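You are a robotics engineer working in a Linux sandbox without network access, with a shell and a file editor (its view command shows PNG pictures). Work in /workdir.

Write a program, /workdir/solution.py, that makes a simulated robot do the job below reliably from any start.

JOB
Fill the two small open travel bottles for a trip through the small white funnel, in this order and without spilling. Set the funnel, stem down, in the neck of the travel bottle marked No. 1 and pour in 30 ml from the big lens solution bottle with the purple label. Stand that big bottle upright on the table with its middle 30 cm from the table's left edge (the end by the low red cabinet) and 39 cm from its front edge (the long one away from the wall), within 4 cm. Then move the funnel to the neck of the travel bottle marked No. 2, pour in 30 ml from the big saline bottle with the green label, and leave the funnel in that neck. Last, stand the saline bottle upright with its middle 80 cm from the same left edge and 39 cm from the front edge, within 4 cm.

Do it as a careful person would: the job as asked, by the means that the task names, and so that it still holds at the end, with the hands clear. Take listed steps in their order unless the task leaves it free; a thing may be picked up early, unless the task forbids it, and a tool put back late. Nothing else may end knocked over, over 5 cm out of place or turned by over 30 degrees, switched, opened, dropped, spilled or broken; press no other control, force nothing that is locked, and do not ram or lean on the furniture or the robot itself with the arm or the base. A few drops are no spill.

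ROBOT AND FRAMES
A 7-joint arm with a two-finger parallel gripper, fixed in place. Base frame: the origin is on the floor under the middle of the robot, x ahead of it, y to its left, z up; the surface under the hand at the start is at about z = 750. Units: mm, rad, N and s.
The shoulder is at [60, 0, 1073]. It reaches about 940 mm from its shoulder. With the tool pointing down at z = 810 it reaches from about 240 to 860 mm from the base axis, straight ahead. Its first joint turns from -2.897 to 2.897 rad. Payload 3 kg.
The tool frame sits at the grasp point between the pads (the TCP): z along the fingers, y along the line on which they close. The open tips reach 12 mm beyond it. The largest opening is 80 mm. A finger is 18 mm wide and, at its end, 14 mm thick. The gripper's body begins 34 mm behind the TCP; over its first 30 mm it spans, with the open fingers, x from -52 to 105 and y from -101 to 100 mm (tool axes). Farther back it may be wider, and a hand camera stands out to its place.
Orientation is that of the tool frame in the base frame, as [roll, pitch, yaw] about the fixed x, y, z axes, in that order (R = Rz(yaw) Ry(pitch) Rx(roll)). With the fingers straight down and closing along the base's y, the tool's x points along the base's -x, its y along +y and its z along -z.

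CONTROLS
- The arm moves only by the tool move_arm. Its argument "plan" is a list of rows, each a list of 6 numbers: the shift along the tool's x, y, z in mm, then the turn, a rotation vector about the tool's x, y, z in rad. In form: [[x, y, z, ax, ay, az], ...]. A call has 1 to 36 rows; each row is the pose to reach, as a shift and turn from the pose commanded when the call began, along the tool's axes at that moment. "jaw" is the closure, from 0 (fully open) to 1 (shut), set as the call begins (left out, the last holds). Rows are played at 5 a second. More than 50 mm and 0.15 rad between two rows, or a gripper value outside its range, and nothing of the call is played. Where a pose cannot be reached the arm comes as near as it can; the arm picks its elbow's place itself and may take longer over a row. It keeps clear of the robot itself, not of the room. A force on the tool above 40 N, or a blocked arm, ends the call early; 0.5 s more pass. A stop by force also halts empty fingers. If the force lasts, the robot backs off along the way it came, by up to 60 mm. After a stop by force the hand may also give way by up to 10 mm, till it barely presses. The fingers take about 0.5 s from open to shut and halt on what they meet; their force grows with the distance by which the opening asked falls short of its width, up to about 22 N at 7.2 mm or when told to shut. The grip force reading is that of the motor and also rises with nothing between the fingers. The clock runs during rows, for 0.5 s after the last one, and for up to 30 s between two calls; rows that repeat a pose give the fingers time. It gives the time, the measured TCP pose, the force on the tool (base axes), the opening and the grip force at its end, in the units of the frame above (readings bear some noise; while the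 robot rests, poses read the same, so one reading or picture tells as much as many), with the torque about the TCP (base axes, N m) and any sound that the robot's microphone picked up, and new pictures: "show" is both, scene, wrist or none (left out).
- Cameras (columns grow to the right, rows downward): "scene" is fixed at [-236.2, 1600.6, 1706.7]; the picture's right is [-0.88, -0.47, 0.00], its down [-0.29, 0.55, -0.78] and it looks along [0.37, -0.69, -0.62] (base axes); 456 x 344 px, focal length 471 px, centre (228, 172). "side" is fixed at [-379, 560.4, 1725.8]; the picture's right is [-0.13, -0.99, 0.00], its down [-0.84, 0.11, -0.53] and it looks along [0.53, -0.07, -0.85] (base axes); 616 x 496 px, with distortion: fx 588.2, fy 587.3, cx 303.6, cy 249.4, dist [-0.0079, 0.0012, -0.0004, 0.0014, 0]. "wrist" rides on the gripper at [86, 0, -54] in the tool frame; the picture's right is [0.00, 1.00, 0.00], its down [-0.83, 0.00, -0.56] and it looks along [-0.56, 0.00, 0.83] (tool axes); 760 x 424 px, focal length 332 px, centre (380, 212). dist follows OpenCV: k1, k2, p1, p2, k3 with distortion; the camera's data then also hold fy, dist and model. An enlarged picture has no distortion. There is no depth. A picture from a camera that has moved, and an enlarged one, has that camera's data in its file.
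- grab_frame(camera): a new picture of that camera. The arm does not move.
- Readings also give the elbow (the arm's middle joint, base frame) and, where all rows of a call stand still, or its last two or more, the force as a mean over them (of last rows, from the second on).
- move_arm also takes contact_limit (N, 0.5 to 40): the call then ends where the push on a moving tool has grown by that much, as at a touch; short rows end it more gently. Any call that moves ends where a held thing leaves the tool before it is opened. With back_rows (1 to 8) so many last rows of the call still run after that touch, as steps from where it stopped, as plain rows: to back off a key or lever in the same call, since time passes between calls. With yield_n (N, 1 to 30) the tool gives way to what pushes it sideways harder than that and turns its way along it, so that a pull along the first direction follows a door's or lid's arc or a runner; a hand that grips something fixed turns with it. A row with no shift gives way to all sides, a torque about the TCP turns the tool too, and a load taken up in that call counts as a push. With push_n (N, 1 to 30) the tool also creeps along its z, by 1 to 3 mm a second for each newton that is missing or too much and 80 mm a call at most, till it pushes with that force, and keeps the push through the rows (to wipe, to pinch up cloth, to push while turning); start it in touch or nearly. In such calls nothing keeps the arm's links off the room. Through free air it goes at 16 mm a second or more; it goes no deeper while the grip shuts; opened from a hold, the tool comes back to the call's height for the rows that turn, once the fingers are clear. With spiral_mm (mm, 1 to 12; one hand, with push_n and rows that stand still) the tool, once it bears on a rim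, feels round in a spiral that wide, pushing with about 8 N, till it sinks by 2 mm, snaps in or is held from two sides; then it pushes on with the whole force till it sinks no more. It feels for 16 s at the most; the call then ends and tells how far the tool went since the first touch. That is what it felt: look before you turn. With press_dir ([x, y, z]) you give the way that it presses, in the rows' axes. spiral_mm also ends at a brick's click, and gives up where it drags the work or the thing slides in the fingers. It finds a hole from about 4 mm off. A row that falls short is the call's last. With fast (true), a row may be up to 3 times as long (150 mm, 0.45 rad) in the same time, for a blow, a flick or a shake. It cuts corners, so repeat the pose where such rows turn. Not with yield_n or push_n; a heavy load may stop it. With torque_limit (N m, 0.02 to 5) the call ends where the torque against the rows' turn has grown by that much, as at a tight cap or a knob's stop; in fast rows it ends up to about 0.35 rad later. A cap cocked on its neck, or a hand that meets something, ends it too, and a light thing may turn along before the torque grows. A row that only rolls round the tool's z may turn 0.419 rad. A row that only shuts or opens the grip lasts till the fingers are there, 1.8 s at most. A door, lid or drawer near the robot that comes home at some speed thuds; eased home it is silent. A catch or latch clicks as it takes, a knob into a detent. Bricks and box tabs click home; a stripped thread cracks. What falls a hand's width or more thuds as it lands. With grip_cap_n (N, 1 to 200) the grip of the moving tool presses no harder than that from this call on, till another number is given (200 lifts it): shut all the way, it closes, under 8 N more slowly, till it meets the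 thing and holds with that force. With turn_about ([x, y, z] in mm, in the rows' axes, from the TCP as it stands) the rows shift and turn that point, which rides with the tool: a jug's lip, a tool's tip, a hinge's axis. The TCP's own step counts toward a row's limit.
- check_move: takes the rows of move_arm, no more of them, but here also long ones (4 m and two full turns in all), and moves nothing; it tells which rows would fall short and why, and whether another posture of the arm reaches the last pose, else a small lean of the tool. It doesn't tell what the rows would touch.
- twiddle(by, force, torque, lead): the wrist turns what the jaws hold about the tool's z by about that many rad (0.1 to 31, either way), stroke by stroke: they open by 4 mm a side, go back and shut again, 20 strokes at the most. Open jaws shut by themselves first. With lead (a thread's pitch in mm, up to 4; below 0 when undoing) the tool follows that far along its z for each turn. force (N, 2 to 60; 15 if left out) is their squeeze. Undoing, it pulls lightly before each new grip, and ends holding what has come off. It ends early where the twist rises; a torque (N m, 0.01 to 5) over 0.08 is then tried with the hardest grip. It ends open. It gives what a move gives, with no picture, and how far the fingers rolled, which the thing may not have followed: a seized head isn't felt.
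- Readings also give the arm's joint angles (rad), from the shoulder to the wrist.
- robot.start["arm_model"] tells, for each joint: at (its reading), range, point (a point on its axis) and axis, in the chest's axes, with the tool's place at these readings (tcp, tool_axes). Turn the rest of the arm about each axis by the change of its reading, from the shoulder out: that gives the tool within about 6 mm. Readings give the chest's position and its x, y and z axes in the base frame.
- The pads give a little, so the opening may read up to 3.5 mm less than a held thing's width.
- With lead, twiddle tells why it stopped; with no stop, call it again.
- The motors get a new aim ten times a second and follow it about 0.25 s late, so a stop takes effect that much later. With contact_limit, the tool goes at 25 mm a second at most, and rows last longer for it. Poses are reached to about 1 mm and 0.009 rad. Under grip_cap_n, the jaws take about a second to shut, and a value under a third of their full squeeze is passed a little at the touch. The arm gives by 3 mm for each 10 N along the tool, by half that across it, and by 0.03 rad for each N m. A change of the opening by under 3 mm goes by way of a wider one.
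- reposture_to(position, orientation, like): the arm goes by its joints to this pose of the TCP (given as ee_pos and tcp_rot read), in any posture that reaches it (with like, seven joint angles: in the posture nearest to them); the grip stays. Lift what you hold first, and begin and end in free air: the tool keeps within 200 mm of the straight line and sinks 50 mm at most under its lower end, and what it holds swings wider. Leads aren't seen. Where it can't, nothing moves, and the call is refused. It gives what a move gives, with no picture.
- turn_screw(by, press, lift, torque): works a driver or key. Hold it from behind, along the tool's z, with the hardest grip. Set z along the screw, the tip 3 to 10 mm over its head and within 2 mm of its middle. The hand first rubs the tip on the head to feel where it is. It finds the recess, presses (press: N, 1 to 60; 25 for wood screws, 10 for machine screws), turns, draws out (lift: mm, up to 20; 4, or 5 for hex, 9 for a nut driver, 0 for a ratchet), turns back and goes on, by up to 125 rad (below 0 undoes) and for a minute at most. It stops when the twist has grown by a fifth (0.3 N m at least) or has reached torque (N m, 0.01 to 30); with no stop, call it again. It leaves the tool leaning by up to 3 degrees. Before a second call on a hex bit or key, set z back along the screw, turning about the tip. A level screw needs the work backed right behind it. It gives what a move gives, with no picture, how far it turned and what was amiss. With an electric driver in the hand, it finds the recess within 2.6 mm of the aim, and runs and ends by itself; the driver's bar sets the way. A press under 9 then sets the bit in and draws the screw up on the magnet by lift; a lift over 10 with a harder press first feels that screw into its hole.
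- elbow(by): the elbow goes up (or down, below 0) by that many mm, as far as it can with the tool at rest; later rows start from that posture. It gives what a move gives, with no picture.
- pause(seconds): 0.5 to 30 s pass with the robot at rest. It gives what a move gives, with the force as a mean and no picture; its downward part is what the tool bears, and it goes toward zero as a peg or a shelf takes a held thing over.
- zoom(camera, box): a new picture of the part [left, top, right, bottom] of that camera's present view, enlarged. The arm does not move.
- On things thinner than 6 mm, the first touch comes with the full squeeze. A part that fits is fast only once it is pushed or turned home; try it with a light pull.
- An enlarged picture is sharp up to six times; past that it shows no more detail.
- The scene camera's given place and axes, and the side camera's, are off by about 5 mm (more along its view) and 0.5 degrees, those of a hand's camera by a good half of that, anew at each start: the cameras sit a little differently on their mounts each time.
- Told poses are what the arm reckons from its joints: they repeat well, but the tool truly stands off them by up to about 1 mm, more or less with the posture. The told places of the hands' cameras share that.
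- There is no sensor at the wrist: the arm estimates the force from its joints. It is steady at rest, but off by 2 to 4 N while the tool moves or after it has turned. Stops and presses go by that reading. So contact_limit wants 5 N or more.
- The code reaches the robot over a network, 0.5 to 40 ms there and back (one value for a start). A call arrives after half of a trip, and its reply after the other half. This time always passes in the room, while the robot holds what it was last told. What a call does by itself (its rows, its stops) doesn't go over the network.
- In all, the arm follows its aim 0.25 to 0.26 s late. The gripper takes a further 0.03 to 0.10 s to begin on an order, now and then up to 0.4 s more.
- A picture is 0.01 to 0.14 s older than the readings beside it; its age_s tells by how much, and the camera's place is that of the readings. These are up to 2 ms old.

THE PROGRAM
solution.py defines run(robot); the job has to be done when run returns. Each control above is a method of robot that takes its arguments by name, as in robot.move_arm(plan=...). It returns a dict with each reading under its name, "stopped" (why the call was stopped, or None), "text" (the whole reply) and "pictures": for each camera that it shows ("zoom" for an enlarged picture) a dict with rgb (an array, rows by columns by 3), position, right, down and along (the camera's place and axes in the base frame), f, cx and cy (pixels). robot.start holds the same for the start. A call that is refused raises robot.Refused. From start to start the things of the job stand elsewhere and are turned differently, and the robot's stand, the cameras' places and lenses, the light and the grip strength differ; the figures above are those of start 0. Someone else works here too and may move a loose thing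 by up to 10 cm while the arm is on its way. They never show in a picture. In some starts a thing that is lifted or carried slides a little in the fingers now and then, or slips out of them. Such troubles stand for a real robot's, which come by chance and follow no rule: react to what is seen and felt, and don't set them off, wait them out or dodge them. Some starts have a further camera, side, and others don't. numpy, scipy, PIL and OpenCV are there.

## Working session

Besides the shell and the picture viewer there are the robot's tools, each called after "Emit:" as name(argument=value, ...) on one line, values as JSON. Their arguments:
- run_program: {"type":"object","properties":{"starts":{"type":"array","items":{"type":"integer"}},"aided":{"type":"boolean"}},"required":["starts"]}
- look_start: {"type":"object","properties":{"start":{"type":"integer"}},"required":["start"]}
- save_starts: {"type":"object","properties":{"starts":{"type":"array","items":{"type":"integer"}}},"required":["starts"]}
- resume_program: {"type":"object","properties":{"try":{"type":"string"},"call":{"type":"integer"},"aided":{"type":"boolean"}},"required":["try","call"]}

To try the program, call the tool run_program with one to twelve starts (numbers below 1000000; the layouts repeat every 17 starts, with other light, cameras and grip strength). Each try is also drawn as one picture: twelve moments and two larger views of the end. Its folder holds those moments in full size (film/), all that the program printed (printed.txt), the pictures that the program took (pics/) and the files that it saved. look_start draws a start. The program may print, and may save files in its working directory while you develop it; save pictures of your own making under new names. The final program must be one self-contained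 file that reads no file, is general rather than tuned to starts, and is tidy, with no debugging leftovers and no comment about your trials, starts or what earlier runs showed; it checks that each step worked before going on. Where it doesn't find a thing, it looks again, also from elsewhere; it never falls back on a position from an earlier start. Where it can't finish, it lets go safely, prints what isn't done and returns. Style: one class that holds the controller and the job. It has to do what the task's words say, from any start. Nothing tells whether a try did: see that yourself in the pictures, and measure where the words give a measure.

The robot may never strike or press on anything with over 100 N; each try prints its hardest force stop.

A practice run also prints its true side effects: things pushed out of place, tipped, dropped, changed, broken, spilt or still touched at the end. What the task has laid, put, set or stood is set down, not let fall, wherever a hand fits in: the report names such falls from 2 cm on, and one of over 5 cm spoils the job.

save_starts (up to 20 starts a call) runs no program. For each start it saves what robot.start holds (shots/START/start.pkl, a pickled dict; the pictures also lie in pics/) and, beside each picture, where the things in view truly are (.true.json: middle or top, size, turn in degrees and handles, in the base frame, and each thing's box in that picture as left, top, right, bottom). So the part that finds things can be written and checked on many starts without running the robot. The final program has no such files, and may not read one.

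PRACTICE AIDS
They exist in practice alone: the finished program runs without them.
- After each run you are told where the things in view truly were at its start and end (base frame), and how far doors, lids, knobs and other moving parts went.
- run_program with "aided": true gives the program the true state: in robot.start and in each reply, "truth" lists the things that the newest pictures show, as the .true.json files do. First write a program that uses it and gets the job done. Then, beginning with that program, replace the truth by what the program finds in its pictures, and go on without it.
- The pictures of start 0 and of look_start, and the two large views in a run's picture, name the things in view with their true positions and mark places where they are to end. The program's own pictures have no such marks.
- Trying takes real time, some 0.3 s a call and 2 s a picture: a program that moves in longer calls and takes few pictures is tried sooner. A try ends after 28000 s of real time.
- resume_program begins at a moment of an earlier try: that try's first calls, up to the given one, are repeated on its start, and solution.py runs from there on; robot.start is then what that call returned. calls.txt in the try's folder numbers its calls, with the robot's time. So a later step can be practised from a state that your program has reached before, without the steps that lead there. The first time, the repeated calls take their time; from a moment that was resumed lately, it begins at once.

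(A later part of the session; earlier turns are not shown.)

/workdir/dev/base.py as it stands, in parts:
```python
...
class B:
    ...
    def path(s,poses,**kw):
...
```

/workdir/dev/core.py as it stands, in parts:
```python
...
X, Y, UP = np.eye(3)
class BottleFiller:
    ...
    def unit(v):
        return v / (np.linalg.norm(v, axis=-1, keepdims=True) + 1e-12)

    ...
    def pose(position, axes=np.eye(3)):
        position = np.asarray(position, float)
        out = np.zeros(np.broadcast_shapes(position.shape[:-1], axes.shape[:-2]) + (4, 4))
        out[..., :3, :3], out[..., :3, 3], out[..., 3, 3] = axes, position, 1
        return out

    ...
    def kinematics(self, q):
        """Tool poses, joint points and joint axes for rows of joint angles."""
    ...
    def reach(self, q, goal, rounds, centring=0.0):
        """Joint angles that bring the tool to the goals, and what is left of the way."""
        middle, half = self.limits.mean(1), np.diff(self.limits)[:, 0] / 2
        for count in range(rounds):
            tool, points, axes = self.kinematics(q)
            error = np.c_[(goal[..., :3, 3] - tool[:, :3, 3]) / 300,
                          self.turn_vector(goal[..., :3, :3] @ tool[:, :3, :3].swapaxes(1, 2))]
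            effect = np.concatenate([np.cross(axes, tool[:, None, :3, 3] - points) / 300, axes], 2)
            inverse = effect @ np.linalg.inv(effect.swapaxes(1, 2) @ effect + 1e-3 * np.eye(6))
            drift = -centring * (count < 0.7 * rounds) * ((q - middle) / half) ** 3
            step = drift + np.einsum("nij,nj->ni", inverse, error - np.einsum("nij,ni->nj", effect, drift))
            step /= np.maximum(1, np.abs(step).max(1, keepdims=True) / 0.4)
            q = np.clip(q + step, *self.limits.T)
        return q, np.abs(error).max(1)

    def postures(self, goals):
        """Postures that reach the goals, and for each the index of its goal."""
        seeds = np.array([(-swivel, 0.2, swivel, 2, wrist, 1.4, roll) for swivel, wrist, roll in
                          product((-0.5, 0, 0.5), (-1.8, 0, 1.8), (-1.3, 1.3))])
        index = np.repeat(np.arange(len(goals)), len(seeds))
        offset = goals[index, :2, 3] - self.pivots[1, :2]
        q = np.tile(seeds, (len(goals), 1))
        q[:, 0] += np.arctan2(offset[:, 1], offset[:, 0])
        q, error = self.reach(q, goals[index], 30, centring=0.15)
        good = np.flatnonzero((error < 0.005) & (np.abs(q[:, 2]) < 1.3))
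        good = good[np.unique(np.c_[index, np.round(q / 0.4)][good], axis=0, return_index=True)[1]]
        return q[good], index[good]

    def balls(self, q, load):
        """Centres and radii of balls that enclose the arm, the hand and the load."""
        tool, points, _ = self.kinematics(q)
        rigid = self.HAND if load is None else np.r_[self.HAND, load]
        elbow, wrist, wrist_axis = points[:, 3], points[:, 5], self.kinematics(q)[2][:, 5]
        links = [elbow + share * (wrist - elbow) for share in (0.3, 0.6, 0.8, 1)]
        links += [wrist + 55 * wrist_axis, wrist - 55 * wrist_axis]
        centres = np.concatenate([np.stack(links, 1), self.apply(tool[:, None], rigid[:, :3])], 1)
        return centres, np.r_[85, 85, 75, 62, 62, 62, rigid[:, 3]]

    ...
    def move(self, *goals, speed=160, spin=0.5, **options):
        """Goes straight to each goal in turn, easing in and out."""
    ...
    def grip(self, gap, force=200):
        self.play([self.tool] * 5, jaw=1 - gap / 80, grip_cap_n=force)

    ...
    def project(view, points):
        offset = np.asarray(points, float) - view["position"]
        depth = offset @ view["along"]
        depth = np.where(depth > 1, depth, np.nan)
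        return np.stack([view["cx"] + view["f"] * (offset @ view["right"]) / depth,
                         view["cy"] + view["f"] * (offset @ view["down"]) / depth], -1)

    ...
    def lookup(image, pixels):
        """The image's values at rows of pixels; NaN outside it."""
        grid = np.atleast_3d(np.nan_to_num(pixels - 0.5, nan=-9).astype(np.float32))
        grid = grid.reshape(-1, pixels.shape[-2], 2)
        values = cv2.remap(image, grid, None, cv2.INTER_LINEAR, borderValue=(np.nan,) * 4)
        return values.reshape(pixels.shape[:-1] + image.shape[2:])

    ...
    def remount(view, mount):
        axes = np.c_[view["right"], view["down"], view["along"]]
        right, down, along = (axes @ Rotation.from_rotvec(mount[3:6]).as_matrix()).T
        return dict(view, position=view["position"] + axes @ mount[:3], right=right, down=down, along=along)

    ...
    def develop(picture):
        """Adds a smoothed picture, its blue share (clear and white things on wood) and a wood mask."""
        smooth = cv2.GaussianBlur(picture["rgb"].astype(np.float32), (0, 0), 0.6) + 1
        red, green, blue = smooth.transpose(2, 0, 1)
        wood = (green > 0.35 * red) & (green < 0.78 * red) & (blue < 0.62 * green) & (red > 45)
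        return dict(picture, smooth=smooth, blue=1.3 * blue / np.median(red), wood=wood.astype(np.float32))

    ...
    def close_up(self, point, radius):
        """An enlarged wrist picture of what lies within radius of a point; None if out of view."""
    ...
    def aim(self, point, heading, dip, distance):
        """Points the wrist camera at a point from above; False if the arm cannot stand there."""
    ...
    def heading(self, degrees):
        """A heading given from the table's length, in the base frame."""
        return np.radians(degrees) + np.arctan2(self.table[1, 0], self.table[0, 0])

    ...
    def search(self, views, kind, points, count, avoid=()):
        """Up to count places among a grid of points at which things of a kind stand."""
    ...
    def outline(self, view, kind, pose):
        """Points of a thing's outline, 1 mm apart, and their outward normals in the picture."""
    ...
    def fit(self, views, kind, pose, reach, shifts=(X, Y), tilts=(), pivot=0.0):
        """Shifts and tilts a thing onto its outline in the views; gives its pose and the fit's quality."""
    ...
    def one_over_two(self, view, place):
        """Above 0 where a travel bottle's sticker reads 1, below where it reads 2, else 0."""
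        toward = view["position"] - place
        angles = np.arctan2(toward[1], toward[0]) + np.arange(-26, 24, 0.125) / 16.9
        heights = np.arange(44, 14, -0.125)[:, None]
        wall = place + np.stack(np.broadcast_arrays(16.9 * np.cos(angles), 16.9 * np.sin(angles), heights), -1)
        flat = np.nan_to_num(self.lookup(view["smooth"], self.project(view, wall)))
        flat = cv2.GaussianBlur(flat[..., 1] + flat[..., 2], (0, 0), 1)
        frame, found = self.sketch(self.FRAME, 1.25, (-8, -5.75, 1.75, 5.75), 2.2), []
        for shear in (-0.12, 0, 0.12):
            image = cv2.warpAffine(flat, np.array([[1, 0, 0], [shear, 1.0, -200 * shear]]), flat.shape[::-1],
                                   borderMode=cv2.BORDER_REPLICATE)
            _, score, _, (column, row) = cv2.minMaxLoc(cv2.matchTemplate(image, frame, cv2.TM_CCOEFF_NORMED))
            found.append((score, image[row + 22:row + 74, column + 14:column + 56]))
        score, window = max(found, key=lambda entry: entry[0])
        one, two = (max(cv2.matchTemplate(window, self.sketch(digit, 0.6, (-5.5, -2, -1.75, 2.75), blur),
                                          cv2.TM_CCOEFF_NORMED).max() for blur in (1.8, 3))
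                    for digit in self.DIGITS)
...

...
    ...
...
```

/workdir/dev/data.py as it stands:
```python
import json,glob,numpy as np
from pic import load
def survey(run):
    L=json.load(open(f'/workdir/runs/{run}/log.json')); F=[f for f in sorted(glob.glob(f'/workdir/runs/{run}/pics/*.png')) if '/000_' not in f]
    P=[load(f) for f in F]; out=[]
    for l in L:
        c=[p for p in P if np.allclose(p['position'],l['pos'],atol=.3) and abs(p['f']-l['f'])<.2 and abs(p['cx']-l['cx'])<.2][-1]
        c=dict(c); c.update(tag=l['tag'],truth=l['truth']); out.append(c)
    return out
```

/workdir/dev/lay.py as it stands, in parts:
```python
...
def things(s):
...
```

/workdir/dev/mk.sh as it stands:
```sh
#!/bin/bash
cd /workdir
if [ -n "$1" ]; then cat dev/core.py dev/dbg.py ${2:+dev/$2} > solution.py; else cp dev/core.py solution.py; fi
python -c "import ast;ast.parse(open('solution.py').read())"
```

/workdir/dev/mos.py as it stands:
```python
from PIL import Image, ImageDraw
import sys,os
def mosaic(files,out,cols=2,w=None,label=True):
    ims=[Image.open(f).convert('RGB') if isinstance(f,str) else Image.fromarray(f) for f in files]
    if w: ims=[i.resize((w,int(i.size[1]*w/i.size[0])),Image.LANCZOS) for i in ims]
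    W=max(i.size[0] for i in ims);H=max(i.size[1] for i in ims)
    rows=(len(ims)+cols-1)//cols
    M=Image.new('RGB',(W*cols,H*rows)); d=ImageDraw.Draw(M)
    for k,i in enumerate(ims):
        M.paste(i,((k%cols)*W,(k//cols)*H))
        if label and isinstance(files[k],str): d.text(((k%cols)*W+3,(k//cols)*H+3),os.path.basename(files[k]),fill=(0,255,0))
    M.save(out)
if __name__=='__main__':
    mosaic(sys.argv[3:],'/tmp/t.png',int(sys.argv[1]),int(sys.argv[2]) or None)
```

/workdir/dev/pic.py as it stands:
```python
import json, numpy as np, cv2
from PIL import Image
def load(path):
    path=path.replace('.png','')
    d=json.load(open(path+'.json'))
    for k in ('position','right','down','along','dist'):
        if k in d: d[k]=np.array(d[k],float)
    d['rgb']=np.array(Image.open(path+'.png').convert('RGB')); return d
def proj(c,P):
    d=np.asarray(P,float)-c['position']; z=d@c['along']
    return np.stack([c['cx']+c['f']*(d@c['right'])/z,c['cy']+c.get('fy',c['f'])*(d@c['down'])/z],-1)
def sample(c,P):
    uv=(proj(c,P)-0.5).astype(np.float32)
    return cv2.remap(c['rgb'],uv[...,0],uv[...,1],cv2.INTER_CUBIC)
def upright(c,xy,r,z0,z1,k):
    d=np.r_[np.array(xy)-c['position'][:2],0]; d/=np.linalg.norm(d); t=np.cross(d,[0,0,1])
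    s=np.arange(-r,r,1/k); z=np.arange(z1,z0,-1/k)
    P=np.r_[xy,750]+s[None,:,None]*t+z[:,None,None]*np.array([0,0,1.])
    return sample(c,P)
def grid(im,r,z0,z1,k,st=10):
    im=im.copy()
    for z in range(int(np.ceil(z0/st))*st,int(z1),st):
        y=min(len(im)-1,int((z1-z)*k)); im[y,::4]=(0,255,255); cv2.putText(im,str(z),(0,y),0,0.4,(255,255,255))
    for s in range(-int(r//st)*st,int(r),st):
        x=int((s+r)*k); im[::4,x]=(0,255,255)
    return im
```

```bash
        return one - two + 0.08 if score > 0.72 and max(one, two) > 0.78 else 0.0

    def read_stickers(self, places):
        """The two travel bottles' places in the order of their numbers."""
        evidence, middle = 0.0, np.mean(places, 0) + 40 * UP
        for degrees in (90, 170, 10, 240, 310, 130, 50, 205, 340, 275):
            if not self.aim(middle, self.heading(degrees), np.radians(52), 300):
                continue
            for sign, place in zip((1, -1), places):
                view = self.close_up(place + 40 * UP, 48)
                if view:
                    pose, _ = self.fit([view], "small", self.pose(place), 3)
                    evidence += sign * self.one_over_two(view, pose[:3, 3])
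            if abs(evidence) > 0.4:
                break
        if abs(evidence) < 0.15:
            raise RuntimeError("the numbers on the travel bottles could not be read")
        return places[::1 if evidence > 0 else -1]

    def survey(self):
        """Finds the table and all things on it, and tells them apart."""
        start = [self.develop(picture) for picture in self.robot.start["pictures"].values()]
        self.find_table(start)
        views = self.overview()
        self.fit_edges(views)
        views = self.calibrate(views)
        if not self.fit_edges(views):
            raise RuntimeError("the table's edges were not found")
        grid = self.on_table(np.arange(80, 1200, 4), np.arange(30, 560, 4)[:, None])
        big = self.search(views, "big", grid, 2)
        funnel = self.search(views, "funnel", grid + self.IN_CUP * UP, 1)
        small = self.search(views, "small", grid, 2, [(p, 48) for p in big] + [(p, 35) for p in funnel])
        if len(big + small + funnel) < 5:
            raise RuntimeError("not all things were found")
        big.sort(key=lambda place: -self.purple_over_green(views, place))
        self.places = dict(zip(self.KINDS, big + small + funnel + [funnel[0] - self.IN_CUP * UP]))
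        self.places.update(zip((order[1] for order in self.ORDERS), self.read_stickers(small)))

    # ---------------------------------------------------------------- the funnel

    def from_above(self, point, count=24):
        """Poses of the tool pointing down at a point, turned in all ways."""
        return self.pose(point, self.facing(np.arange(count) * 2 * np.pi / count, np.pi / 2))

    def rim(self):
        return self.places["funnel"] + self.FUNNEL_HEIGHT * UP

    def see_funnel(self, reach=8):
        """Measures the funnel's rim from where the hand is; tells whether it is where it was."""
        view = self.close_up(self.rim() - 10 * UP, 50)
        if view is None:
            return False
        pose, quality = self.fit([view], "funnel", self.pose(self.places["funnel"]), reach,
                                 (X, Y, UP), (X, Y), self.FUNNEL_HEIGHT)
        if quality > 0.55:
            self.places["funnel"] = self.apply(pose, self.FUNNEL_HEIGHT * UP) - self.FUNNEL_HEIGHT * UP
        return quality > 0.55

    def see_held_funnel(self):
        pose = self.tool @ self.in_hand
        view = self.close_up(self.apply(pose, 22 * UP), 55)
        pose, quality = self.fit([view], "funnel", pose, 4, (X, Y, UP), (X, Y), 50)
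        self.in_hand = np.linalg.inv(self.tool) @ pose
        return view

    def take_funnel(self):
        grasps = self.from_above(self.rim() - 2 * UP)
        hovers = self.shifted(grasps, 50 * UP)
        q, index = self.postures(hovers)
        _, cost = self.rehearse(q, [hovers[index], grasps[index]], ignore=self.under_funnel())
        cost += 0.1 * np.abs(q - self.q).sum(1) + 0.3 * np.abs(q[:, 4])
        choice = self.best(cost, 1, "take the funnel")[0]
        self.travel(hovers[index[choice]], q[choice])
        if not self.see_funnel():
            raise RuntimeError("the funnel is not where it was")
        grasp = self.pose(self.rim() - 2 * UP, grasps[index[choice], :3, :3])
        self.move(self.shifted(grasp, 20 * UP), grasp, speed=60)
        self.grip(0, force=6)
        if not 44 < self.reply["finger_gap"] < 54:
            raise RuntimeError("the fingers missed the funnel")
        self.held = "funnel"
        self.in_hand = np.linalg.inv(self.tool) @ self.pose(self.places.pop("funnel"))
        self.move(self.shifted(grasp, 55 * UP), speed=50)
        self.see_held_funnel()

    def under_funnel(self):
        """The funnel and what it stands in."""
        return [name for name, place in self.places.items()
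                if np.linalg.norm((place - self.places["funnel"])[:2]) < 15]

    def put_funnel(self, bottle):
        load = self.load_balls(self.held, self.in_hand)
        seats = self.from_above(self.places[bottle] + (self.IN_NECK + self.FUNNEL_HEIGHT) * UP)
        hovers = self.shifted(seats, 50 * UP)
        ways = []
        for height in (170, 240):
            up = self.pose(np.r_[self.tool[:2, 3], self.table[2, 3] + height], self.tool[:3, :3])
            over = self.shifted(hovers, (up[2, 3] - hovers[0, 2, 3]) * UP)
            q, cost = self.rehearse(np.tile(self.q, (len(seats), 1)), [up, over, hovers], load, [bottle])
            cost += self.rehearse(q, [hovers, seats], None, [bottle])[1]
            cost += 0.1 * np.abs(q - self.q).sum(1) + height / 100
            ways += [(c, up, o, h) for c, o, h in zip(cost, over, hovers)]
        way = ways[self.best(np.array([way[0] for way in ways]), 1, "carry the funnel")[0]]
        self.move(*way[1:], speed=110)
        view = self.close_up(self.places[bottle] + 75 * UP, 65)
        pose, quality = self.fit([view], "small", self.pose(self.places[bottle]), 6)
        self.places[bottle] = pose[:3, 3]
        self.see_held_funnel()
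        funnel = self.tool @ self.in_hand
        lean = np.cross(funnel[:3, 2], UP)
        axes = self.turn(self.unit(lean), np.arcsin(np.linalg.norm(lean))) @ funnel[:3, :3]
        seat = self.pose(self.places[bottle] + self.IN_NECK * UP, axes) @ np.linalg.inv(self.in_hand)
        self.move(self.shifted(seat, 30 * UP), self.shifted(seat, 29 * UP), speed=40)
        self.move(self.shifted(seat, 1 * UP), speed=20, contact_limit=6)
        self.grip(70)
        self.held, self.places["funnel"] = None, self.places[bottle] + self.IN_NECK * UP
        self.move(self.shifted(self.tool, 50 * UP), speed=60)
        self.grip(80)
        if not self.see_funnel():
            raise RuntimeError("the funnel is not in the neck")

    # ---------------------------------------------------------------- the job

    def work(self):
        self.survey()
        for big, small, goal in self.ORDERS:
            self.take_funnel()
            self.put_funnel(small)


def run(robot):
    BottleFiller(robot).work()
E
cat > dbg.py <<'E'


import time, pickle, traceback
np.set_printoptions(precision=1, suppress=True, linewidth=200)
class Spy:
    def __init__(s, robot):
        s._r=robot; s.start=robot.start; s.Refused=robot.Refused; s.truth={}; s.n=0; s.t=0; s.log=open('log.txt','w'); s.last=[]; s.eat(robot.start,'start')
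    def say(s,*a):
        print(f'[{s.n} {s.t:.0f}s]',*a,file=s.log); s.log.flush()
    def eat(s,r,name):
        s.t=r.get('time_s',s.t)
        if r.get('stopped'): s.say('STOP',name,r['text'][:400])
        if 'pictures' in r and r['pictures'] and r.get('truth'):
            s.last=r['truth']
            for t in r['truth']:
                if 'centre' not in t: continue
                k=t['name']+(str(t.get('yaw')) if 0 else '')
                L=s.truth.setdefault(k,[]); c=np.array(t['centre'])
                if not any(np.linalg.norm(c-o)<3 for o in L):
                    L.append(c)
                    if s.n>0: s.say('  truth',k,c,'yaw',t.get('yaw'),'tilt',t.get('tilt'))
    def near(s,name,p):
        L=[t for t in s.last if 'centre' in t and t['name'].startswith(name)]
        return min(L,key=lambda t:np.linalg.norm((t['centre']-p)[:2])) if L else None
    def __getattr__(s,name):
        f=getattr(s._r,name)
        def g(**k):
            r=f(**k); s.n+=1; s.eat(r,name); return r
        return g
class Dbg(BottleFiller):
    NAMES={'big':('lens sol','saline'),'small':'travel','funnel':'small funnel'}; HALF={'big':78.5,'small':40,'funnel':28}
    count=0
    def keep(s,tag,**d):
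        s.count+=1
        d.update(truth=s.robot.last,tool=s.tool,table=s.table,places=dict(s.places),in_hand=s.in_hand,held=s.held,n=s.robot.n)
        def slim(v):
            if isinstance(v,dict) and 'rgb' in v: return {k:(cv2.imencode('.png',x)[1] if k=='rgb' else x) for k,x in v.items() if k not in('smooth','blue','wood')}
            return [slim(x) for x in v] if isinstance(v,list) else v
        pickle.dump({k:slim(v) for k,v in d.items()},open(f'k{s.count:03d}_{tag}.pkl','wb'))
    def fit(s,views,kind,pose,reach,*a,**k):
        out,q=super().fit(views,kind,pose,reach,*a,**k)
        c=s.apply(out,s.HALF[kind]*UP); t=s.robot.near(s.NAMES[kind],c)
        s.robot.say('fit',kind,len(views),'q %.2f'%q,'moved',out[:3,3]-pose[:3,3],'tilt %.1f'%np.degrees(np.arccos(min(1,out[2,2]))),'| err',None if t is None else c-t['centre'],t and t.get('tilt'))
        if len(views)==1: s.keep('fit_'+kind,view=views[0],before=pose,after=out,q=q)
        return out,q
    def calibrate(s,views):
        v=super().calibrate(views); s.robot.say('mount',s.mount[:3],np.degrees(s.mount[3:])*10,'z %.1f'%s.table[2,3]); s.keep('over',views=v); return v
    def fit_edges(s,views):
        ok=super().fit_edges(views); tb=[t for t in s.robot.start.get('truth',[]) if t['name']=='table']
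        if tb:
            T=s.pose(tb[0]['top'],s.turn(UP,np.radians(tb[0]['yaw'])))@s.pose((-470,-450,0))
            s.robot.say('edges',ok,[s.apply(np.linalg.inv(T),s.on_table(u,390))-(u,390,0) for u in(300,800)])
        return ok
    def purple_over_green(s,v,p):
        r=super().purple_over_green(v,p); s.robot.say('purple %.3f'%r,p); return r
    def one_over_two(s,v,p):
        r=super().one_over_two(v,p); s.robot.say('digit %.2f'%r,p); return r
    def reposture(s,g,q):
        super().reposture(g,q); s.robot.say('reposture dq %.2f'%np.abs(s.q-q).max())
    def best(s,cost,count,what):
        s.robot.say('best',what,len(cost),'feasible',(cost<100).sum(),'min %.2f'%cost.min()); return super().best(cost,count,what)
    def grip(s,gap,force=200):
        super().grip(gap,force); s.robot.say('grip',gap,s.reply['finger_gap'],s.reply['grasp_force'],'at',s.tool[:3,3],s.reply['force'])
def run(robot):
    spy=Spy(robot); t=time.process_time()
    try: Dbg(spy).work()
    except Exception: spy.say(traceback.format_exc()); print(traceback.format_exc()[-600:])
    spy.say('end cpu %.0f'%(time.process_time()-t))
E
./mk.sh d; cat > t_surv.py <<'E'
import pickle,sys,time,numpy as np,lay
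from core import *
from data import survey
np.set_printoptions(precision=1,suppress=True,linewidth=200)
class R: pass
for s in (0,9,15):
    r=R(); r.start=pickle.load(open(f'/workdir/shots/{s}/start.pkl','rb')); b=BottleFiller(r); T=lay.things(s); O,U,V=lay.frame(T)
    t=time.time(); b.find_table([b.develop(p) for p in r.start['pictures'].values()]); print('rough',b.table[:2,3]-O,time.time()-t)
    v=[b.develop(d) for d in survey(f'007_start{s}') if d['tag']=='over']
    print(b.fit_edges(v),b.table[:2,3]-O); v=b.calibrate(v); print(b.fit_edges(v),b.table[:2,3]-O,b.table[2,3],b.mount[:3],time.time()-t)
    grid = b.on_table(np.arange(80, 1200, 4), np.arange(30, 560, 4)[:, None])
    big=b.search(v,'big',grid,2); f=b.search(v,'funnel',grid+4*UP,1); sm=b.search(v,'small',grid,2,[(p,48) for p in big]+[(p,35) for p in f])
    for p in big+f+sm:
        o=min([x for x in T if 'centre' in x and x['name']!='dosing cup'],key=lambda x:np.linalg.norm((x['centre']-p)[:2])); print(' ',o['name'],(p-o['centre'])[:2],'%.3f'%b.purple_over_green(v,p))
    print(time.time()-t); t=time.time()
    q,i=b.postures(b.from_above(f[0]+100*UP)); print(len(q),len(set(i)),time.time()-t)
E
python t_surv.py
```

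```text
rough [-9.6 -9. ] 0.16431903839111328
True [ 4.5 -1.9]
True [-2.7  2.7] 751.2136738642165 [ 0.6  2.6 -6. ] 1.529944896697998
  saline bottle [0.  1.5] 0.000
  lens solution bottle [-0.1  1.1] 0.010
  small funnel [-0.9  0.6] 0.000
  travel bottle [0.3 1.5] 0.000
  travel bottle [0.4 1.3] 0.000
2.820326089859009
172 24 0.05098080635070801
rough [ 3.2 -3.6] 0.12288975715637207
True [5.4 2.9]
True [0.8 0.7] 749.0086690572998 [-0.1  0.8 -4.8] 1.3853700160980225
  lens solution bottle [0.2 0.6] 0.029
  saline bottle [0.2 0.3] -0.060
  small funnel [-0.6 -0.1] 0.000
  travel bottle [0.9 0.1] 0.004
  travel bottle [1.3 0.7] 0.000
2.6943325996398926
157 24 0.05120086669921875
rough [3.1 2.9] 0.12247300148010254
True [3.4 1.5]
True [ 3.  -0.3] 750.1701872846783 [ 0.3 -1.8 -0.9] 1.4592955112457275
  saline bottle [ 0.4 -0.1] -0.036
  lens solution bottle [ 1.2 -0.5] 0.006
  small funnel [ 1.2 -0.1] 0.000
  travel bottle [ 0.2 -0.2] 0.000
  travel bottle [ 1.3 -0.8] 0.000
2.8179078102111816
115 22 0.05689239501953125
```

```bash
cd /workdir/dev; cat > t_lab.py <<'E'
import pickle,sys,time,numpy as np,lay
from core import *
from data import survey
from mos import mosaic
X_=pickle.load(open('/tmp/cal.pkl','rb')); B=BottleFiller; ims=[]
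for s in (0,1,7,9,15):
    T=lay.things(s); v=[B.remount(B.develop(d),X_[s]) for d in survey(f'007_start{s}') if d['tag']=='over']
    for nm in('lens','sal'):
        p=np.r_[[t for t in T if t['name'].startswith(nm)][0]['centre'][:2],750]; row=[]
        for c in v:
            t=B.unit((c['position']-p)*(1,1,0)); a=np.cross(UP,t)
            P=p+np.arange(-40,40,.7)[:,None]*a+np.arange(110,-25,-1.4)[:,None,None]*UP
            row.append(np.nan_to_num(B.lookup(c['smooth'],B.project(c,P))).clip(0,255).astype(np.uint8))
        ims.append(np.hstack(row))
mosaic(ims,'/tmp/t.png',2)
E
rm -f /tmp/t.png; python t_lab.py
```

```text
(no output)
```

View /tmp/t.png

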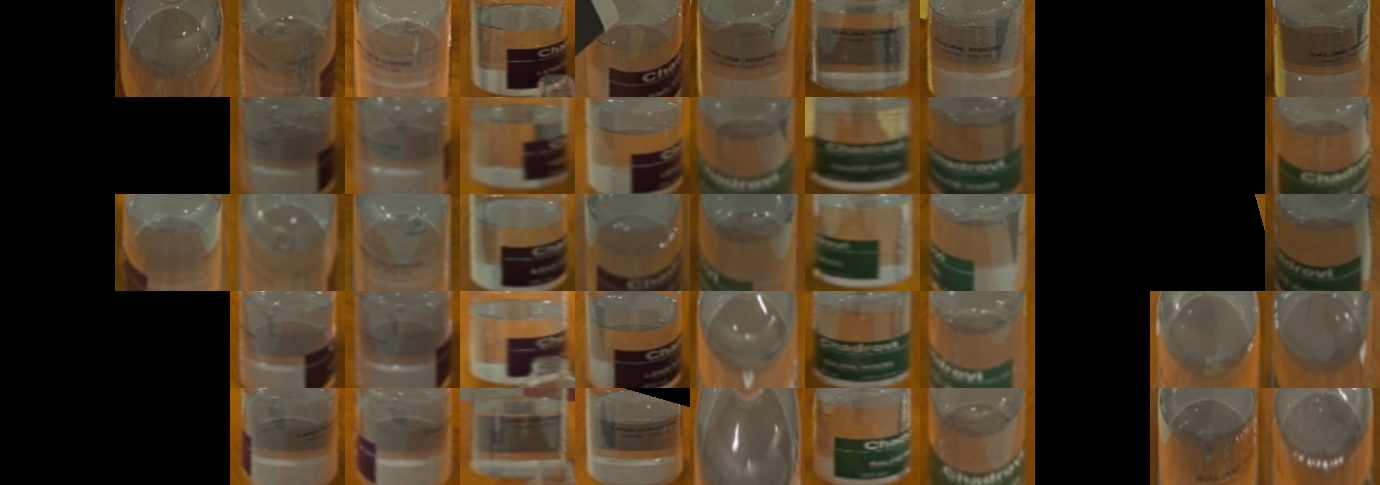

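```bash
cd /workdir/dev; cat > ed.py <<'E'
import re
def sub(name,new,f='/workdir/dev/core.py'):
    """replace method `name` (with its decorator) by new text"""
    s=open(f).read()
    m=re.search(r'(    @staticmethod\n)?    def '+name+r'\(.*?(?=\n    @staticmethod|\n    def |\n    # ---|\n\ndef run)',s,re.S)
    assert m,name
    open(f,'w').write(s[:m.start()]+new.strip('\n')+('\n' if new.strip() else '')+s[m.end()+(0 if new.strip() else 1):])
def rep(a,b,f='/workdir/dev/core.py'):
    s=open(f).read(); assert s.count(a)==1,(s.count(a),a); open(f,'w').write(s.replace(a,b))
E
python - <<'E'
from ed import *
sub('purple_over_green','''
    def purple_over_green(self, view, place):
        """Above 0 where a big bottle shows a purple label, below where a green one, else 0."""
        toward = view["position"] - place
        angles, heights = np.arctan2(toward[1], toward[0]) + np.linspace(-1.2, 1.2, 40), np.arange(20, 64, 2)
        red, green, blue = self.lookup(view["smooth"], self.project(view, self.wall(place, 33, angles, heights))).T
        purple, green = (red > 1.3 * green) & (blue > 0.95 * green), green > 1.1 * np.maximum(red, blue)
        return (purple.mean() - green.mean()) * (max(purple.mean(), green.mean()) > 0.05)

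    @staticmethod
    def wall(place, radius, angles, heights):
        """Points on an upright cylinder, a row for each height."""
        around = radius * np.c_[np.cos(angles), np.sin(angles), 0 * angles]
        return place + around + heights[:, None, None] * UP
''')
rep('''        toward = view["position"] - place
        angles = np.arctan2(toward[1], toward[0]) + np.arange(-26, 24, 0.125) / 16.9
        heights = np.arange(44, 14, -0.125)[:, None]
        wall = place + np.stack(np.broadcast_arrays(16.9 * np.cos(angles), 16.9 * np.sin(angles), heights), -1)
''','''        place = self.fit([view], "small", self.pose(place), 3)[0][:3, 3]
        toward = view["position"] - place
        angles = np.arctan2(toward[1], toward[0]) + np.arange(-26, 24, 0.125) / 16.9
        wall = self.wall(place, 16.9, angles, np.arange(44, 14, -0.125))
''')
sub('read_stickers','''
    def tell_apart(self, places, judge, views, what):
        """Orders two places by what judge reads on the things, walking round them till it is plain."""
        evidence = sum(judge(view, places[0]) - judge(view, places[1]) for view in views)
        for count, degrees in enumerate((90, 170, 10, 240, 310, 130, 50, 205, 340, 275, 190, 110)):
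            if abs(evidence) > 0.4:
                break
            if self.aim(places[count % 2] + 40 * UP, self.heading(degrees), np.radians(50), 300):
                for sign, place in zip((1, -1), places):
                    view = np.linalg.norm(place - self.tool[:3, 3]) < 420 and self.close_up(place + 40 * UP, 48)
                    evidence += sign * judge(view, place) if view else 0
        if abs(evidence) < 0.15:
            raise RuntimeError(f"the {what} could not be read")
        return places[::1 if evidence > 0 else -1]
''')
rep('''        big.sort(key=lambda place: -self.purple_over_green(views, place))
        self.places = dict(zip(self.KINDS, big + small + funnel + [funnel[0] - self.IN_CUP * UP]))
        self.places.update(zip((order[1] for order in self.ORDERS), self.read_stickers(small)))
''','''        cup = [funnel[0] - self.IN_CUP * UP]
        self.places = dict(zip(self.KINDS, big + small + funnel + cup))
        big = self.tell_apart(big, self.purple_over_green, views, "big bottles' labels")
        small = self.tell_apart(small, self.one_over_two, [], "travel bottles' numbers")
        self.places = dict(zip(self.KINDS, big + small + funnel + cup))
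''')
rep('''        elbow, wrist, wrist_axis = points[:, 3], points[:, 5], self.kinematics(q)[2][:, 5]''','''        elbow, wrist, wrist_axis = points[:, 3], points[:, 5], axes[:, 5]''')
rep('''        tool, points, _ = self.kinematics(q)
        rigid''','''        tool, points, axes = self.kinematics(q)
        rigid''')
E
python - <<'E'
import pickle,numpy as np,lay
from core import *
from data import survey
np.set_printoptions(precision=2,suppress=True,linewidth=200)
X_=pickle.load(open('/tmp/cal.pkl','rb'))
class R: pass
r=R(); r.start=pickle.load(open(f'/workdir/shots/0/start.pkl','rb')); B=BottleFiller(r)
print(B.pivots.round(0),B.axes.round(2),B.limits.T,B.tool[:3,3])
for s in (0,1,7,9,15):
    T=lay.things(s); v=[B.remount(B.develop(d),X_[s]) for d in survey(f'007_start{s}') if d['tag']=='over']
    print(*[np.array([B.purple_over_green(c,np.r_[[t for t in T if t['name'].startswith(nm)][0]['centre'][:2],750]) for c in v]) for nm in ('lens','sal')])
E
./mk.sh d
```

```text
[[  60.    0. 1073.]
 [  60.    0. 1073.]
 [  48.  -20. 1388.]
 [  88.   52. 1394.]
 [ 272.  386. 1301.]
 [ 272.  386. 1301.]
 [ 314.  463. 1195.]] [[ 0.    0.    1.  ]
 [-0.86  0.51  0.  ]
 [-0.04 -0.06  1.  ]
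 [-0.88  0.48 -0.  ]
 [ 0.44  0.79 -0.43]
 [-0.88  0.48  0.  ]
 [ 0.    0.   -1.  ]] [[-2.86 -1.73 -2.86  0.1  -2.86 -0.58 -3.65]
 [ 2.86  1.73  2.86  3.04  2.86  3.12  2.08]] [ 314.6  463.3 1094.8]
[0.   0.   0.   0.   0.24 0.  ] [0. 0. 0. 0. 0. 0.]
[0.   0.   0.   0.   0.17 0.21] [-0.14 -0.43 -0.48  0.    0.   -0.23]
[0.   0.   0.   0.   0.19 0.  ] [-0.19 -0.41 -0.28  0.    0.   -0.4 ]
[0.   0.   0.   0.   0.2  0.28] [ 0.   -0.52 -0.29  0.    0.    0.  ]
[0.   0.   0.   0.16 0.   0.  ] [ 0.   -0.45 -0.1   0.    0.    0.  ]
```

```bash
cd /workdir/dev; sed -i 's/(-1.8, 0, 1.8), (-1.3, 1.3))/(-1.8, 0, 1.8), (-2.1, 0.5))/' core.py; ./mk.sh d
```

```text
(no output)
```

Emit:
run_program(starts=[0,13], aided=true)

```text
start 0: the program ran to its end; ended at 114 s after 68 calls; force stops 0; side effects: travel tipped; travel tipped; travel was pushed out of place; travel was pushed out of place; picture: runs/008_start0/film.png
truly, at the start (base frame, mm): small funnel middle [184.0, 467.0, 782.0], turned -45.0 degrees; travel bottle middle [277.0, 598.0, 790.0], turned 99.0 degrees; lens solution bottle middle [188.0, 655.0, 828.0], turned 118.0 degrees; table top [343.0, 739.0, 750.0], turned -45.0 degrees; travel bottle middle [328.0, 519.0, 790.0], turned 16.0 degrees; saline bottle middle [487.0, 279.0, 828.0], turned 48.0 degrees; dosing cup middle [184.0, 467.0, 771.0], turned -45.0 degrees
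truly, at the end (base frame, mm): small funnel middle [329.0, 517.0, 778.0], turned 45.0 degrees; travel bottle middle [295.0, 603.0, 767.0], turned 20.0 degrees; lens solution bottle middle [188.0, 655.0, 828.0], turned 118.0 degrees; table top [343.0, 739.0, 750.0], turned -45.0 degrees; travel bottle middle [355.0, 468.0, 767.0], turned 26.0 degrees; saline bottle middle [487.0, 279.0, 828.0], turned 48.0 degrees; dosing cup middle [184.0, 467.0, 771.0], turned -45.0 degrees; travel bottle cap middle [578.0, 695.0, 761.0], turned -45.0 degrees; lens solution bottle flip lid middle [478.0, 794.0, 771.0], turned to -0.0 degrees (shut 0.0, open 150.0); lens solution bottle cap middle [479.0, 794.0, 759.0], turned -45.0 degrees; travel bottle cap middle [634.0, 639.0, 761.0], turned -45.0 degrees; saline bottle flip lid middle [422.0, 850.0, 771.0], turned to -0.0 degrees (shut 0.0, open 150.0); saline bottle cap middle [422.0, 851.0, 759.0], turned -45.0 degrees
truly, parts that move: lens solution bottle flip lid turns from 0 (shut) to 150 (open) degrees: -0 at the start, -0 to -0 on the way, -0 at the end; saline bottle flip lid turns from 0 (shut) to 150 (open) degrees: -0 at the start, -0 to -0 on the way, -0 at the end
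Traceback (most recent call last):
  File "solution.py", line 822, in run
    try: Dbg(spy).work()
         ~~~~~~~~~~~~~^^
  File "solution.py", line 752, in work
    self.put_funnel(small)
    ~~~~~~~~~~~~~~~^^^^^^^
  File "solution.py", line 744, in put_funnel
    raise RuntimeError("the funnel is not in the neck")
RuntimeError: the funnel is not in the neck

start 13: the program ran to its end; ended at 13 s after 7 calls; force stops 0; side effects: none; picture: runs/008_start13/film.png
truly, at the start (base frame, mm): small funnel middle [410.0, 150.0, 782.0], turned -90.0 degrees; travel bottle middle [574.0, 102.0, 790.0], turned 136.0 degrees; lens solution bottle middle [563.0, 302.0, 828.0], turned -17.0 degrees; table top [715.0, 230.0, 750.0], turned -90.0 degrees; travel bottle middle [586.0, 40.0, 790.0], turned -90.0 degrees; saline bottle middle [511.0, -61.0, 828.0], turned 108.0 degrees; dosing cup middle [410.0, 150.0, 771.0], turned -90.0 degrees
truly, at the end (base frame, mm): small funnel middle [410.0, 150.0, 782.0], turned -90.0 degrees; travel bottle middle [574.0, 102.0, 790.0], turned 136.0 degrees; lens solution bottle middle [563.0, 302.0, 828.0], turned -17.0 degrees; table top [715.0, 230.0, 750.0], turned -90.0 degrees; travel bottle middle [586.0, 40.0, 790.0], turned -90.0 degrees; saline bottle middle [511.0, -61.0, 828.0], turned 108.0 degrees
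truly, parts that move: saline bottle flip lid turns from 0 (shut) to 150 (open) degrees: -0 at the start, -0 to -0 on the way, -0 at the end; lens solution bottle flip lid turns from 0 (shut) to 150 (open) degrees: -0 at the start, -0 to -0 on the way, -0 at the end
ition=goal[:3, 3].tolist(), orientation=angles.tolist(),
              ~~~~~~~~~~~~~~~~~~~~~~~^^^^^^^^^^^^^^^^^^^^^^^^^^^^^^^^^^^^^^^^^^^^^^^^^^^^^^^^^^^^
                                      like=posture.tolist()))
                                      ^^^^^^^^^^^^^^^^^^^^^^
  File "solution.py", line 784, in g
    r=f(**k); s.n+=1; s.eat(r,name); return r
           ~~~~~~~~~~~~^^
Refused: it found no way there; nothing moved
```

```bash
cd /workdir; cut -c1-220 runs/008_start0/log.txt | grep -v '^ *File\|^ *[~^]' | head -70; head -8 runs/008_start13/log.txt | cut -c1-200; cat runs/008_start13/calls.txt
```

```text
[5 13s] reposture dq 0.01
[6 16s] reposture dq 0.02
[7 18s] reposture dq 0.02
[10 22s] reposture dq 0.00
[12 23s]   truth microfibre cloth [697. 283. 753.] yaw None tilt None
[12 23s]   truth travel bottle cap [634. 639. 761.] yaw -45.0 tilt 0
[12 23s]   truth lens case cap [790. 433. 783.] yaw -45.0 tilt 0
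[12 23s]   truth travel bottle cap [578. 695. 761.] yaw -45.0 tilt 0
[12 23s] edges True [array([-4.3,  2.7,  0. ]), array([-4.3,  3.7,  0. ])]
[12 23s] mount [ 1.4  2.3 -4. ] [-0.7 -0.5  1.1] z 750.0
[12 23s] edges True [array([-1.7,  1.4, -0. ]), array([-1.7,  1.2, -0. ])]
[12 23s] fit big 4 q 0.81 moved [-1.   1.7  0. ] tilt 0.0 | err [0.2 1.3 0.5] 0
[12 23s] fit big 4 q 0.78 moved [ 0.  -1.6  0. ] tilt 0.0 | err [0.6 1.1 0.5] 0
[12 23s] fit funnel 4 q 0.76 moved [0.8 2.3 0. ] tilt 0.0 | err [-0.4  0.7 -0. ] 0
[12 23s] fit small 4 q 0.56 moved [-1.4 -1.6  0. ] tilt 0.0 | err [ 0.7  1.5 -0. ] 0
[12 23s] fit small 4 q 0.52 moved [-1.5 -2.1  0. ] tilt 0.0 | err [ 0.4  0.8 -0. ] 0
[12 23s] purple 0.000 [487.2 280.3 750. ]
[12 23s] purple 0.000 [188.6 656.1 750. ]
[12 23s] purple 0.000 [487.2 280.3 750. ]
[12 23s] purple 0.000 [188.6 656.1 750. ]
[12 23s] purple 0.000 [487.2 280.3 750. ]
[12 23s] purple 0.000 [188.6 656.1 750. ]
[12 23s] purple 0.000 [487.2 280.3 750. ]
[12 23s] purple 0.249 [188.6 656.1 750. ]
[14 27s]   truth lens solution bottle flip lid [478. 794. 771.] yaw None tilt None
[14 27s]   truth lens solution bottle cap [479. 794. 759.] yaw -45.0 tilt 0
[14 27s]   truth saline bottle flip lid [422. 850. 771.] yaw None tilt None
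[14 27s]   truth saline bottle cap [422. 851. 759.] yaw -45.0 tilt 0
[14 27s] purple 0.226 [188.6 656.1 750. ]
[16 31s] reposture dq 0.01
[17 34s] reposture dq 0.04
[18 36s] reposture dq 0.02
[20 38s] fit small 1 q 0.58 moved [-0.2 -0.5  0. ] tilt 0.0 | err [ 0.5  1.  -0. ] 0
[20 38s] digit 0.00 [277.7 599.5 750. ]
[21 38s] fit small 1 q 0.57 moved [-0.3  0.2  0. ] tilt 0.0 | err [ 0.2  1.  -0. ] 0
[21 38s] digit 0.00 [328.4 519.8 750. ]
[23 40s] fit small 1 q 0.58 moved [-0.2 -0.1  0. ] tilt 0.0 | err [ 0.5  1.4 -0. ] 0
[23 40s] digit 0.00 [277.7 599.5 750. ]
[24 40s] fit small 1 q 0.55 moved [-0.4 -0.1  0. ] tilt 0.0 | err [ 0.1  0.7 -0. ] 0
[24 40s] digit 0.00 [328.4 519.8 750. ]
[26 45s] reposture dq 0.04
[27 47s] reposture dq 0.01
[29 50s]   truth waste beaker [885. 387. 797.] yaw -45.0 tilt 0
[29 50s] fit small 1 q 0.47 moved [0.1 0.1 0. ] tilt 0.0 | err [ 0.8  1.6 -0. ] 0
[29 50s] digit 0.28 [277.7 599.5 750. ]
[30 50s] fit small 1 q 0.33 moved [-0.1 -0.1  0. ] tilt 0.0 | err [ 0.3  0.7 -0. ] 0
[30 50s] digit -0.26 [328.4 519.8 750. ]
[30 50s] best take the funnel 167 feasible 164 min 0.53
[32 54s] fit funnel 1 q 0.96 moved [ 0.5  0.6 -0.1] tilt 0.2 | err [ 0.2  1.2 -0.2] 0
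[35 61s] grip 0 48.5 3.5 at [184.7 468.1 807.7] [0.7, 0.8, 0.9]
[37 64s]   truth small funnel [183. 467. 837.] yaw -45.0 tilt 1
[37 64s] fit funnel 1 q 0.85 moved [0.2 0.1 0.1] tilt 0.7 | err [ 0.4  1.5 -0.2] 1
[37 64s] best carry the funnel 48 feasible 18 min 2.09
[41 74s]   truth small funnel [278. 599. 886.] yaw 60.0 tilt 1
[41 74s] fit small 1 q 0.52 moved [-0.7 -0.9  0. ] tilt 0.0 | err [-0.   0.6 -0. ] 0
[42 74s] fit funnel 1 q 0.83 moved [ 0.3 -0.   0.1] tilt 0.9 | err [ 0.3  0.1 -0.2] 1
[46 82s] grip 70 69.5 0.0 at [276.5 598.9 860.5] [0.1, -0.4, 0.6]
[48 86s] grip 80 79.6 0.0 at [276.5 599.  910.4] [-1.5, 1.2, -1.3]
[49 86s]   truth small funnel [277. 598. 836.] yaw 60.0 tilt 1
[49 86s] fit funnel 1 q 0.87 moved [-0.6  0.3  1.2] tilt 1.2 | err [-0.1  0.7 -0.9] 1
[49 86s] best take the funnel 149 feasible 72 min 0.13
[51 87s] fit funnel 1 q 0.88 moved [-1.3  0.5 -0.1] tilt 1.0 | err [-0.4  0.9 -1. ] 1
[54 94s] grip 0 48.5 3.9 at [276.8 597.9 861. ] [-1.4, 1.0, 1.6]
[56 97s]   truth small funnel [277. 599. 890.] yaw 60.0 tilt 1
[56 97s]   truth travel bottle [277. 599. 845.] yaw 98.0 tilt 1
[56 97s] fit funnel 1 q 0.63 moved [-0.7 -0.2  0.3] tilt 0.6 | err [-0.2  0.2  0.3] 1
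[56 97s] best carry the funnel 48 feasible 45 min 1.78
[60 102s]   truth small funnel [328. 519. 887.] yaw 45.0 tilt 2
[60 102s]   truth travel bottle [295. 603. 767.] yaw 20.0 tilt 90
[60 102s]   truth travel bottle [355. 468. 767.] yaw 26.0 tilt 90
[4 9s]   truth saline bottle flip lid [886. 279. 771.] yaw None tilt None
[4 9s]   truth saline bottle cap [886. 280. 759.] yaw -90.0 tilt 0
[4 9s]   truth lens solution bottle flip lid [886. 200. 771.] yaw None tilt None
[4 9s]   truth lens solution bottle cap [886. 200. 759.] yaw -90.0 tilt 0
[6 13s] reposture dq 0.08
[6 13s] Traceback (most recent call last):
  File "solution.py", line 822, in run
    try: Dbg(spy).work()
1 5.7 s move_arm
2 5.7 s grab_frame
3 8.9 s move_arm
4 8.9 s grab_frame
5 10.2 s move_arm
6 12.7 s reposture_to
```

```bash
cd /workdir/dev; cat > kp.py <<'E'
import pickle,glob,cv2,numpy as np,sys,os
from core import *
from mos import mosaic
np.set_printoptions(precision=2,suppress=True,linewidth=200)
class R: pass
_r=R(); _r.start=pickle.load(open('/workdir/shots/0/start.pkl','rb')); B=BottleFiller(_r)
def fat(v):
    if isinstance(v,dict) and 'rgb' in v: return B.develop(dict(v,rgb=cv2.imdecode(v['rgb'],1)))
    return [fat(x) for x in v] if isinstance(v,list) else v
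def load(f): 
    d={k:fat(v) for k,v in pickle.load(open(f,'rb')).items()}; d['file']=f; return d
def files(run,pat=''): return sorted(glob.glob(f'/workdir/runs/{run}/k*{pat}*.pkl'))
def draw(v,kind,pose,im=None,col=(0,255,0)):
    im=(v['rgb'] if im is None else im).copy()
    for p in B.project(v,B.outline(v,kind,pose)[0][::2]): cv2.circle(im,(int((p[0]-.5)*16),int((p[1]-.5)*16)),14,col,-1,cv2.LINE_AA,4)
    return im
def dots(v,P,im=None,col=(0,255,0)):
    im=(v['rgb'] if im is None else im).copy()
    for p in B.project(v,P).reshape(-1,2):
        if np.isfinite(p).all(): cv2.circle(im,(int((p[0]-.5)*16),int((p[1]-.5)*16)),14,col,-1,cv2.LINE_AA,4)
    return im
def show(ims,cols=3,w=None):
    if os.path.exists('/tmp/t.png'): os.remove('/tmp/t.png')
    mosaic(ims,'/tmp/t.png',cols,w)
E
python - <<'E'
from kp import *
D=[load(f) for f in files('008_start0','fit')[6:14]]
print([(d['n'],d['view']['rgb'].shape) for d in D])
show([d['view']['rgb'][:,170:590] for d in D[:8]],4)
E
```

```text
[(32, (424, 760, 3)), (37, (424, 760, 3)), (41, (424, 760, 3)), (42, (424, 760, 3)), (49, (424, 760, 3)), (51, (424, 760, 3)), (56, (424, 760, 3)), (60, (424, 760, 3))]
```

View /tmp/t.png

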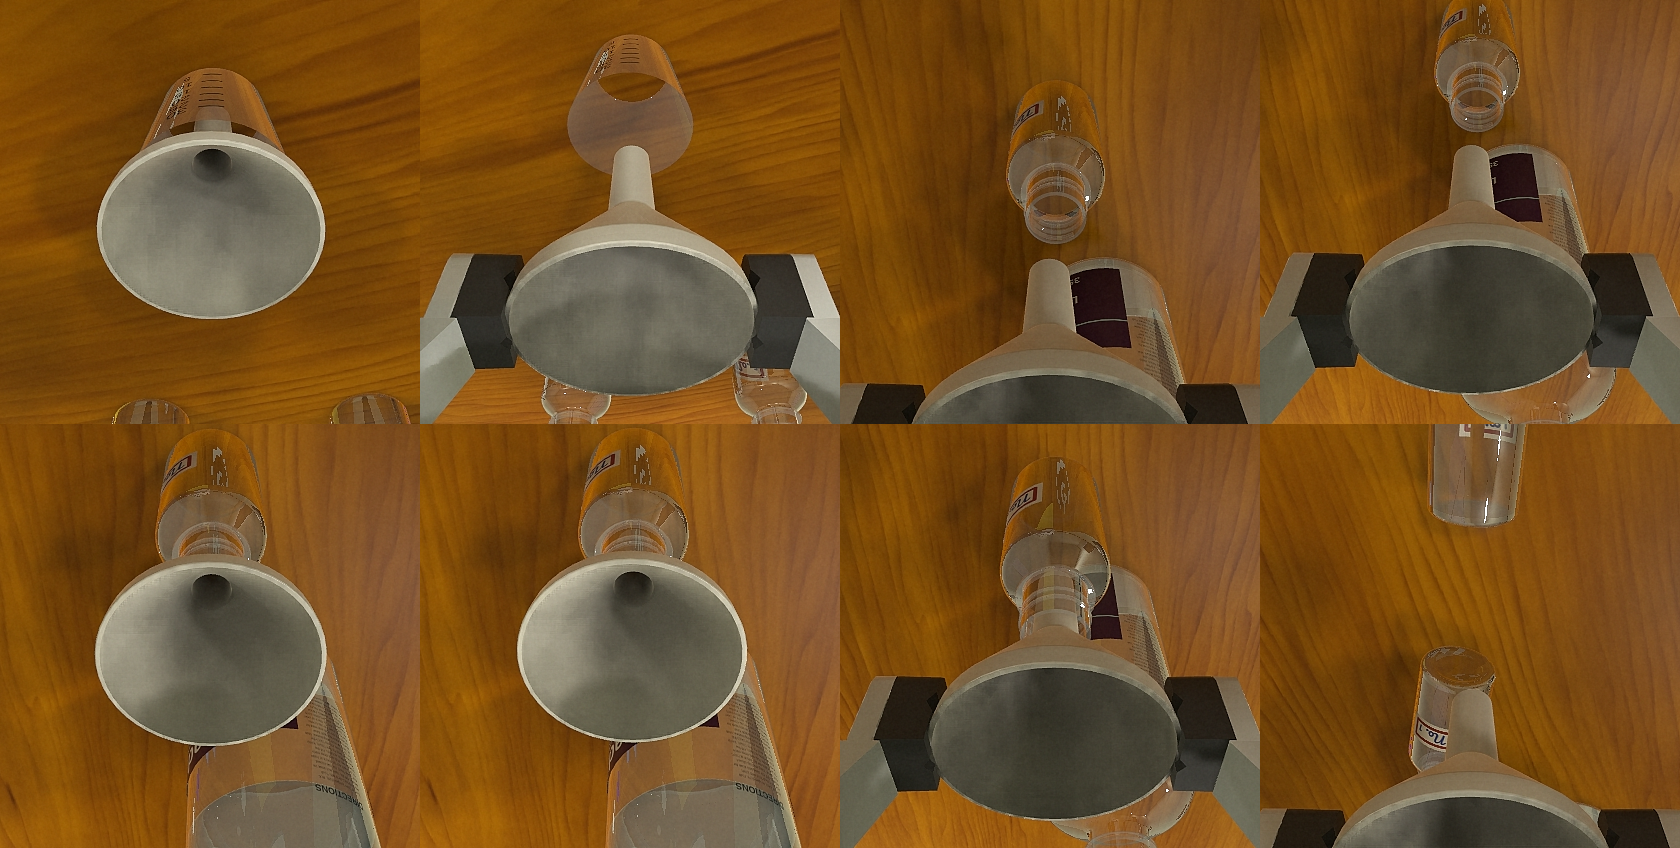

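```bash
cd /workdir/dev
cat > e1.py <<'E'

def run(robot):
    b=BottleFiller(robot)
    def tr(tag):
        r=robot.grab_frame(camera='wrist')
        print(tag,b.tool[:3,3],b.reply['force'],[(t['centre'],t['tilt']) for t in r['truth'] if t['name'] in('small funnel','travel bottle') and abs(t['centre'][1]-598)<30])
    R=b.tool[:3,:3]; at=lambda d,z:b.pose(np.r_[np.array([276.5,598.9])+d,z],R)
    for d in ((0,0),(1.5,0),(0,-2.5)):
        b.move(at(d,890),at(d,889),speed=40); b.move(at(d,874),speed=15); tr(str(d)); b.move(at(d,890),speed=20); tr('  out')
    d=(0,0)
    b.move(at(d,889)); b.move(at(d,868),speed=15); tr('in'); b.grip(70); tr('let go'); robot.pause(seconds=10); tr('10 s')
    b.move(at(d,861),speed=20); b.grip(0,6); tr('held'); b.move(at(d,867),speed=8); tr('up 6'); robot.pause(seconds=5); tr('5 s'); b.move(at(d,876),speed=8); tr('up 15')
E
./mk.sh d e1.py; sed -n 40,44p ../runs/008_start0/calls.txt
```

```text
40 73.6 s move_arm
41 73.6 s zoom
42 73.7 s zoom
43 75.7 s move_arm
44 76.8 s move_arm
```

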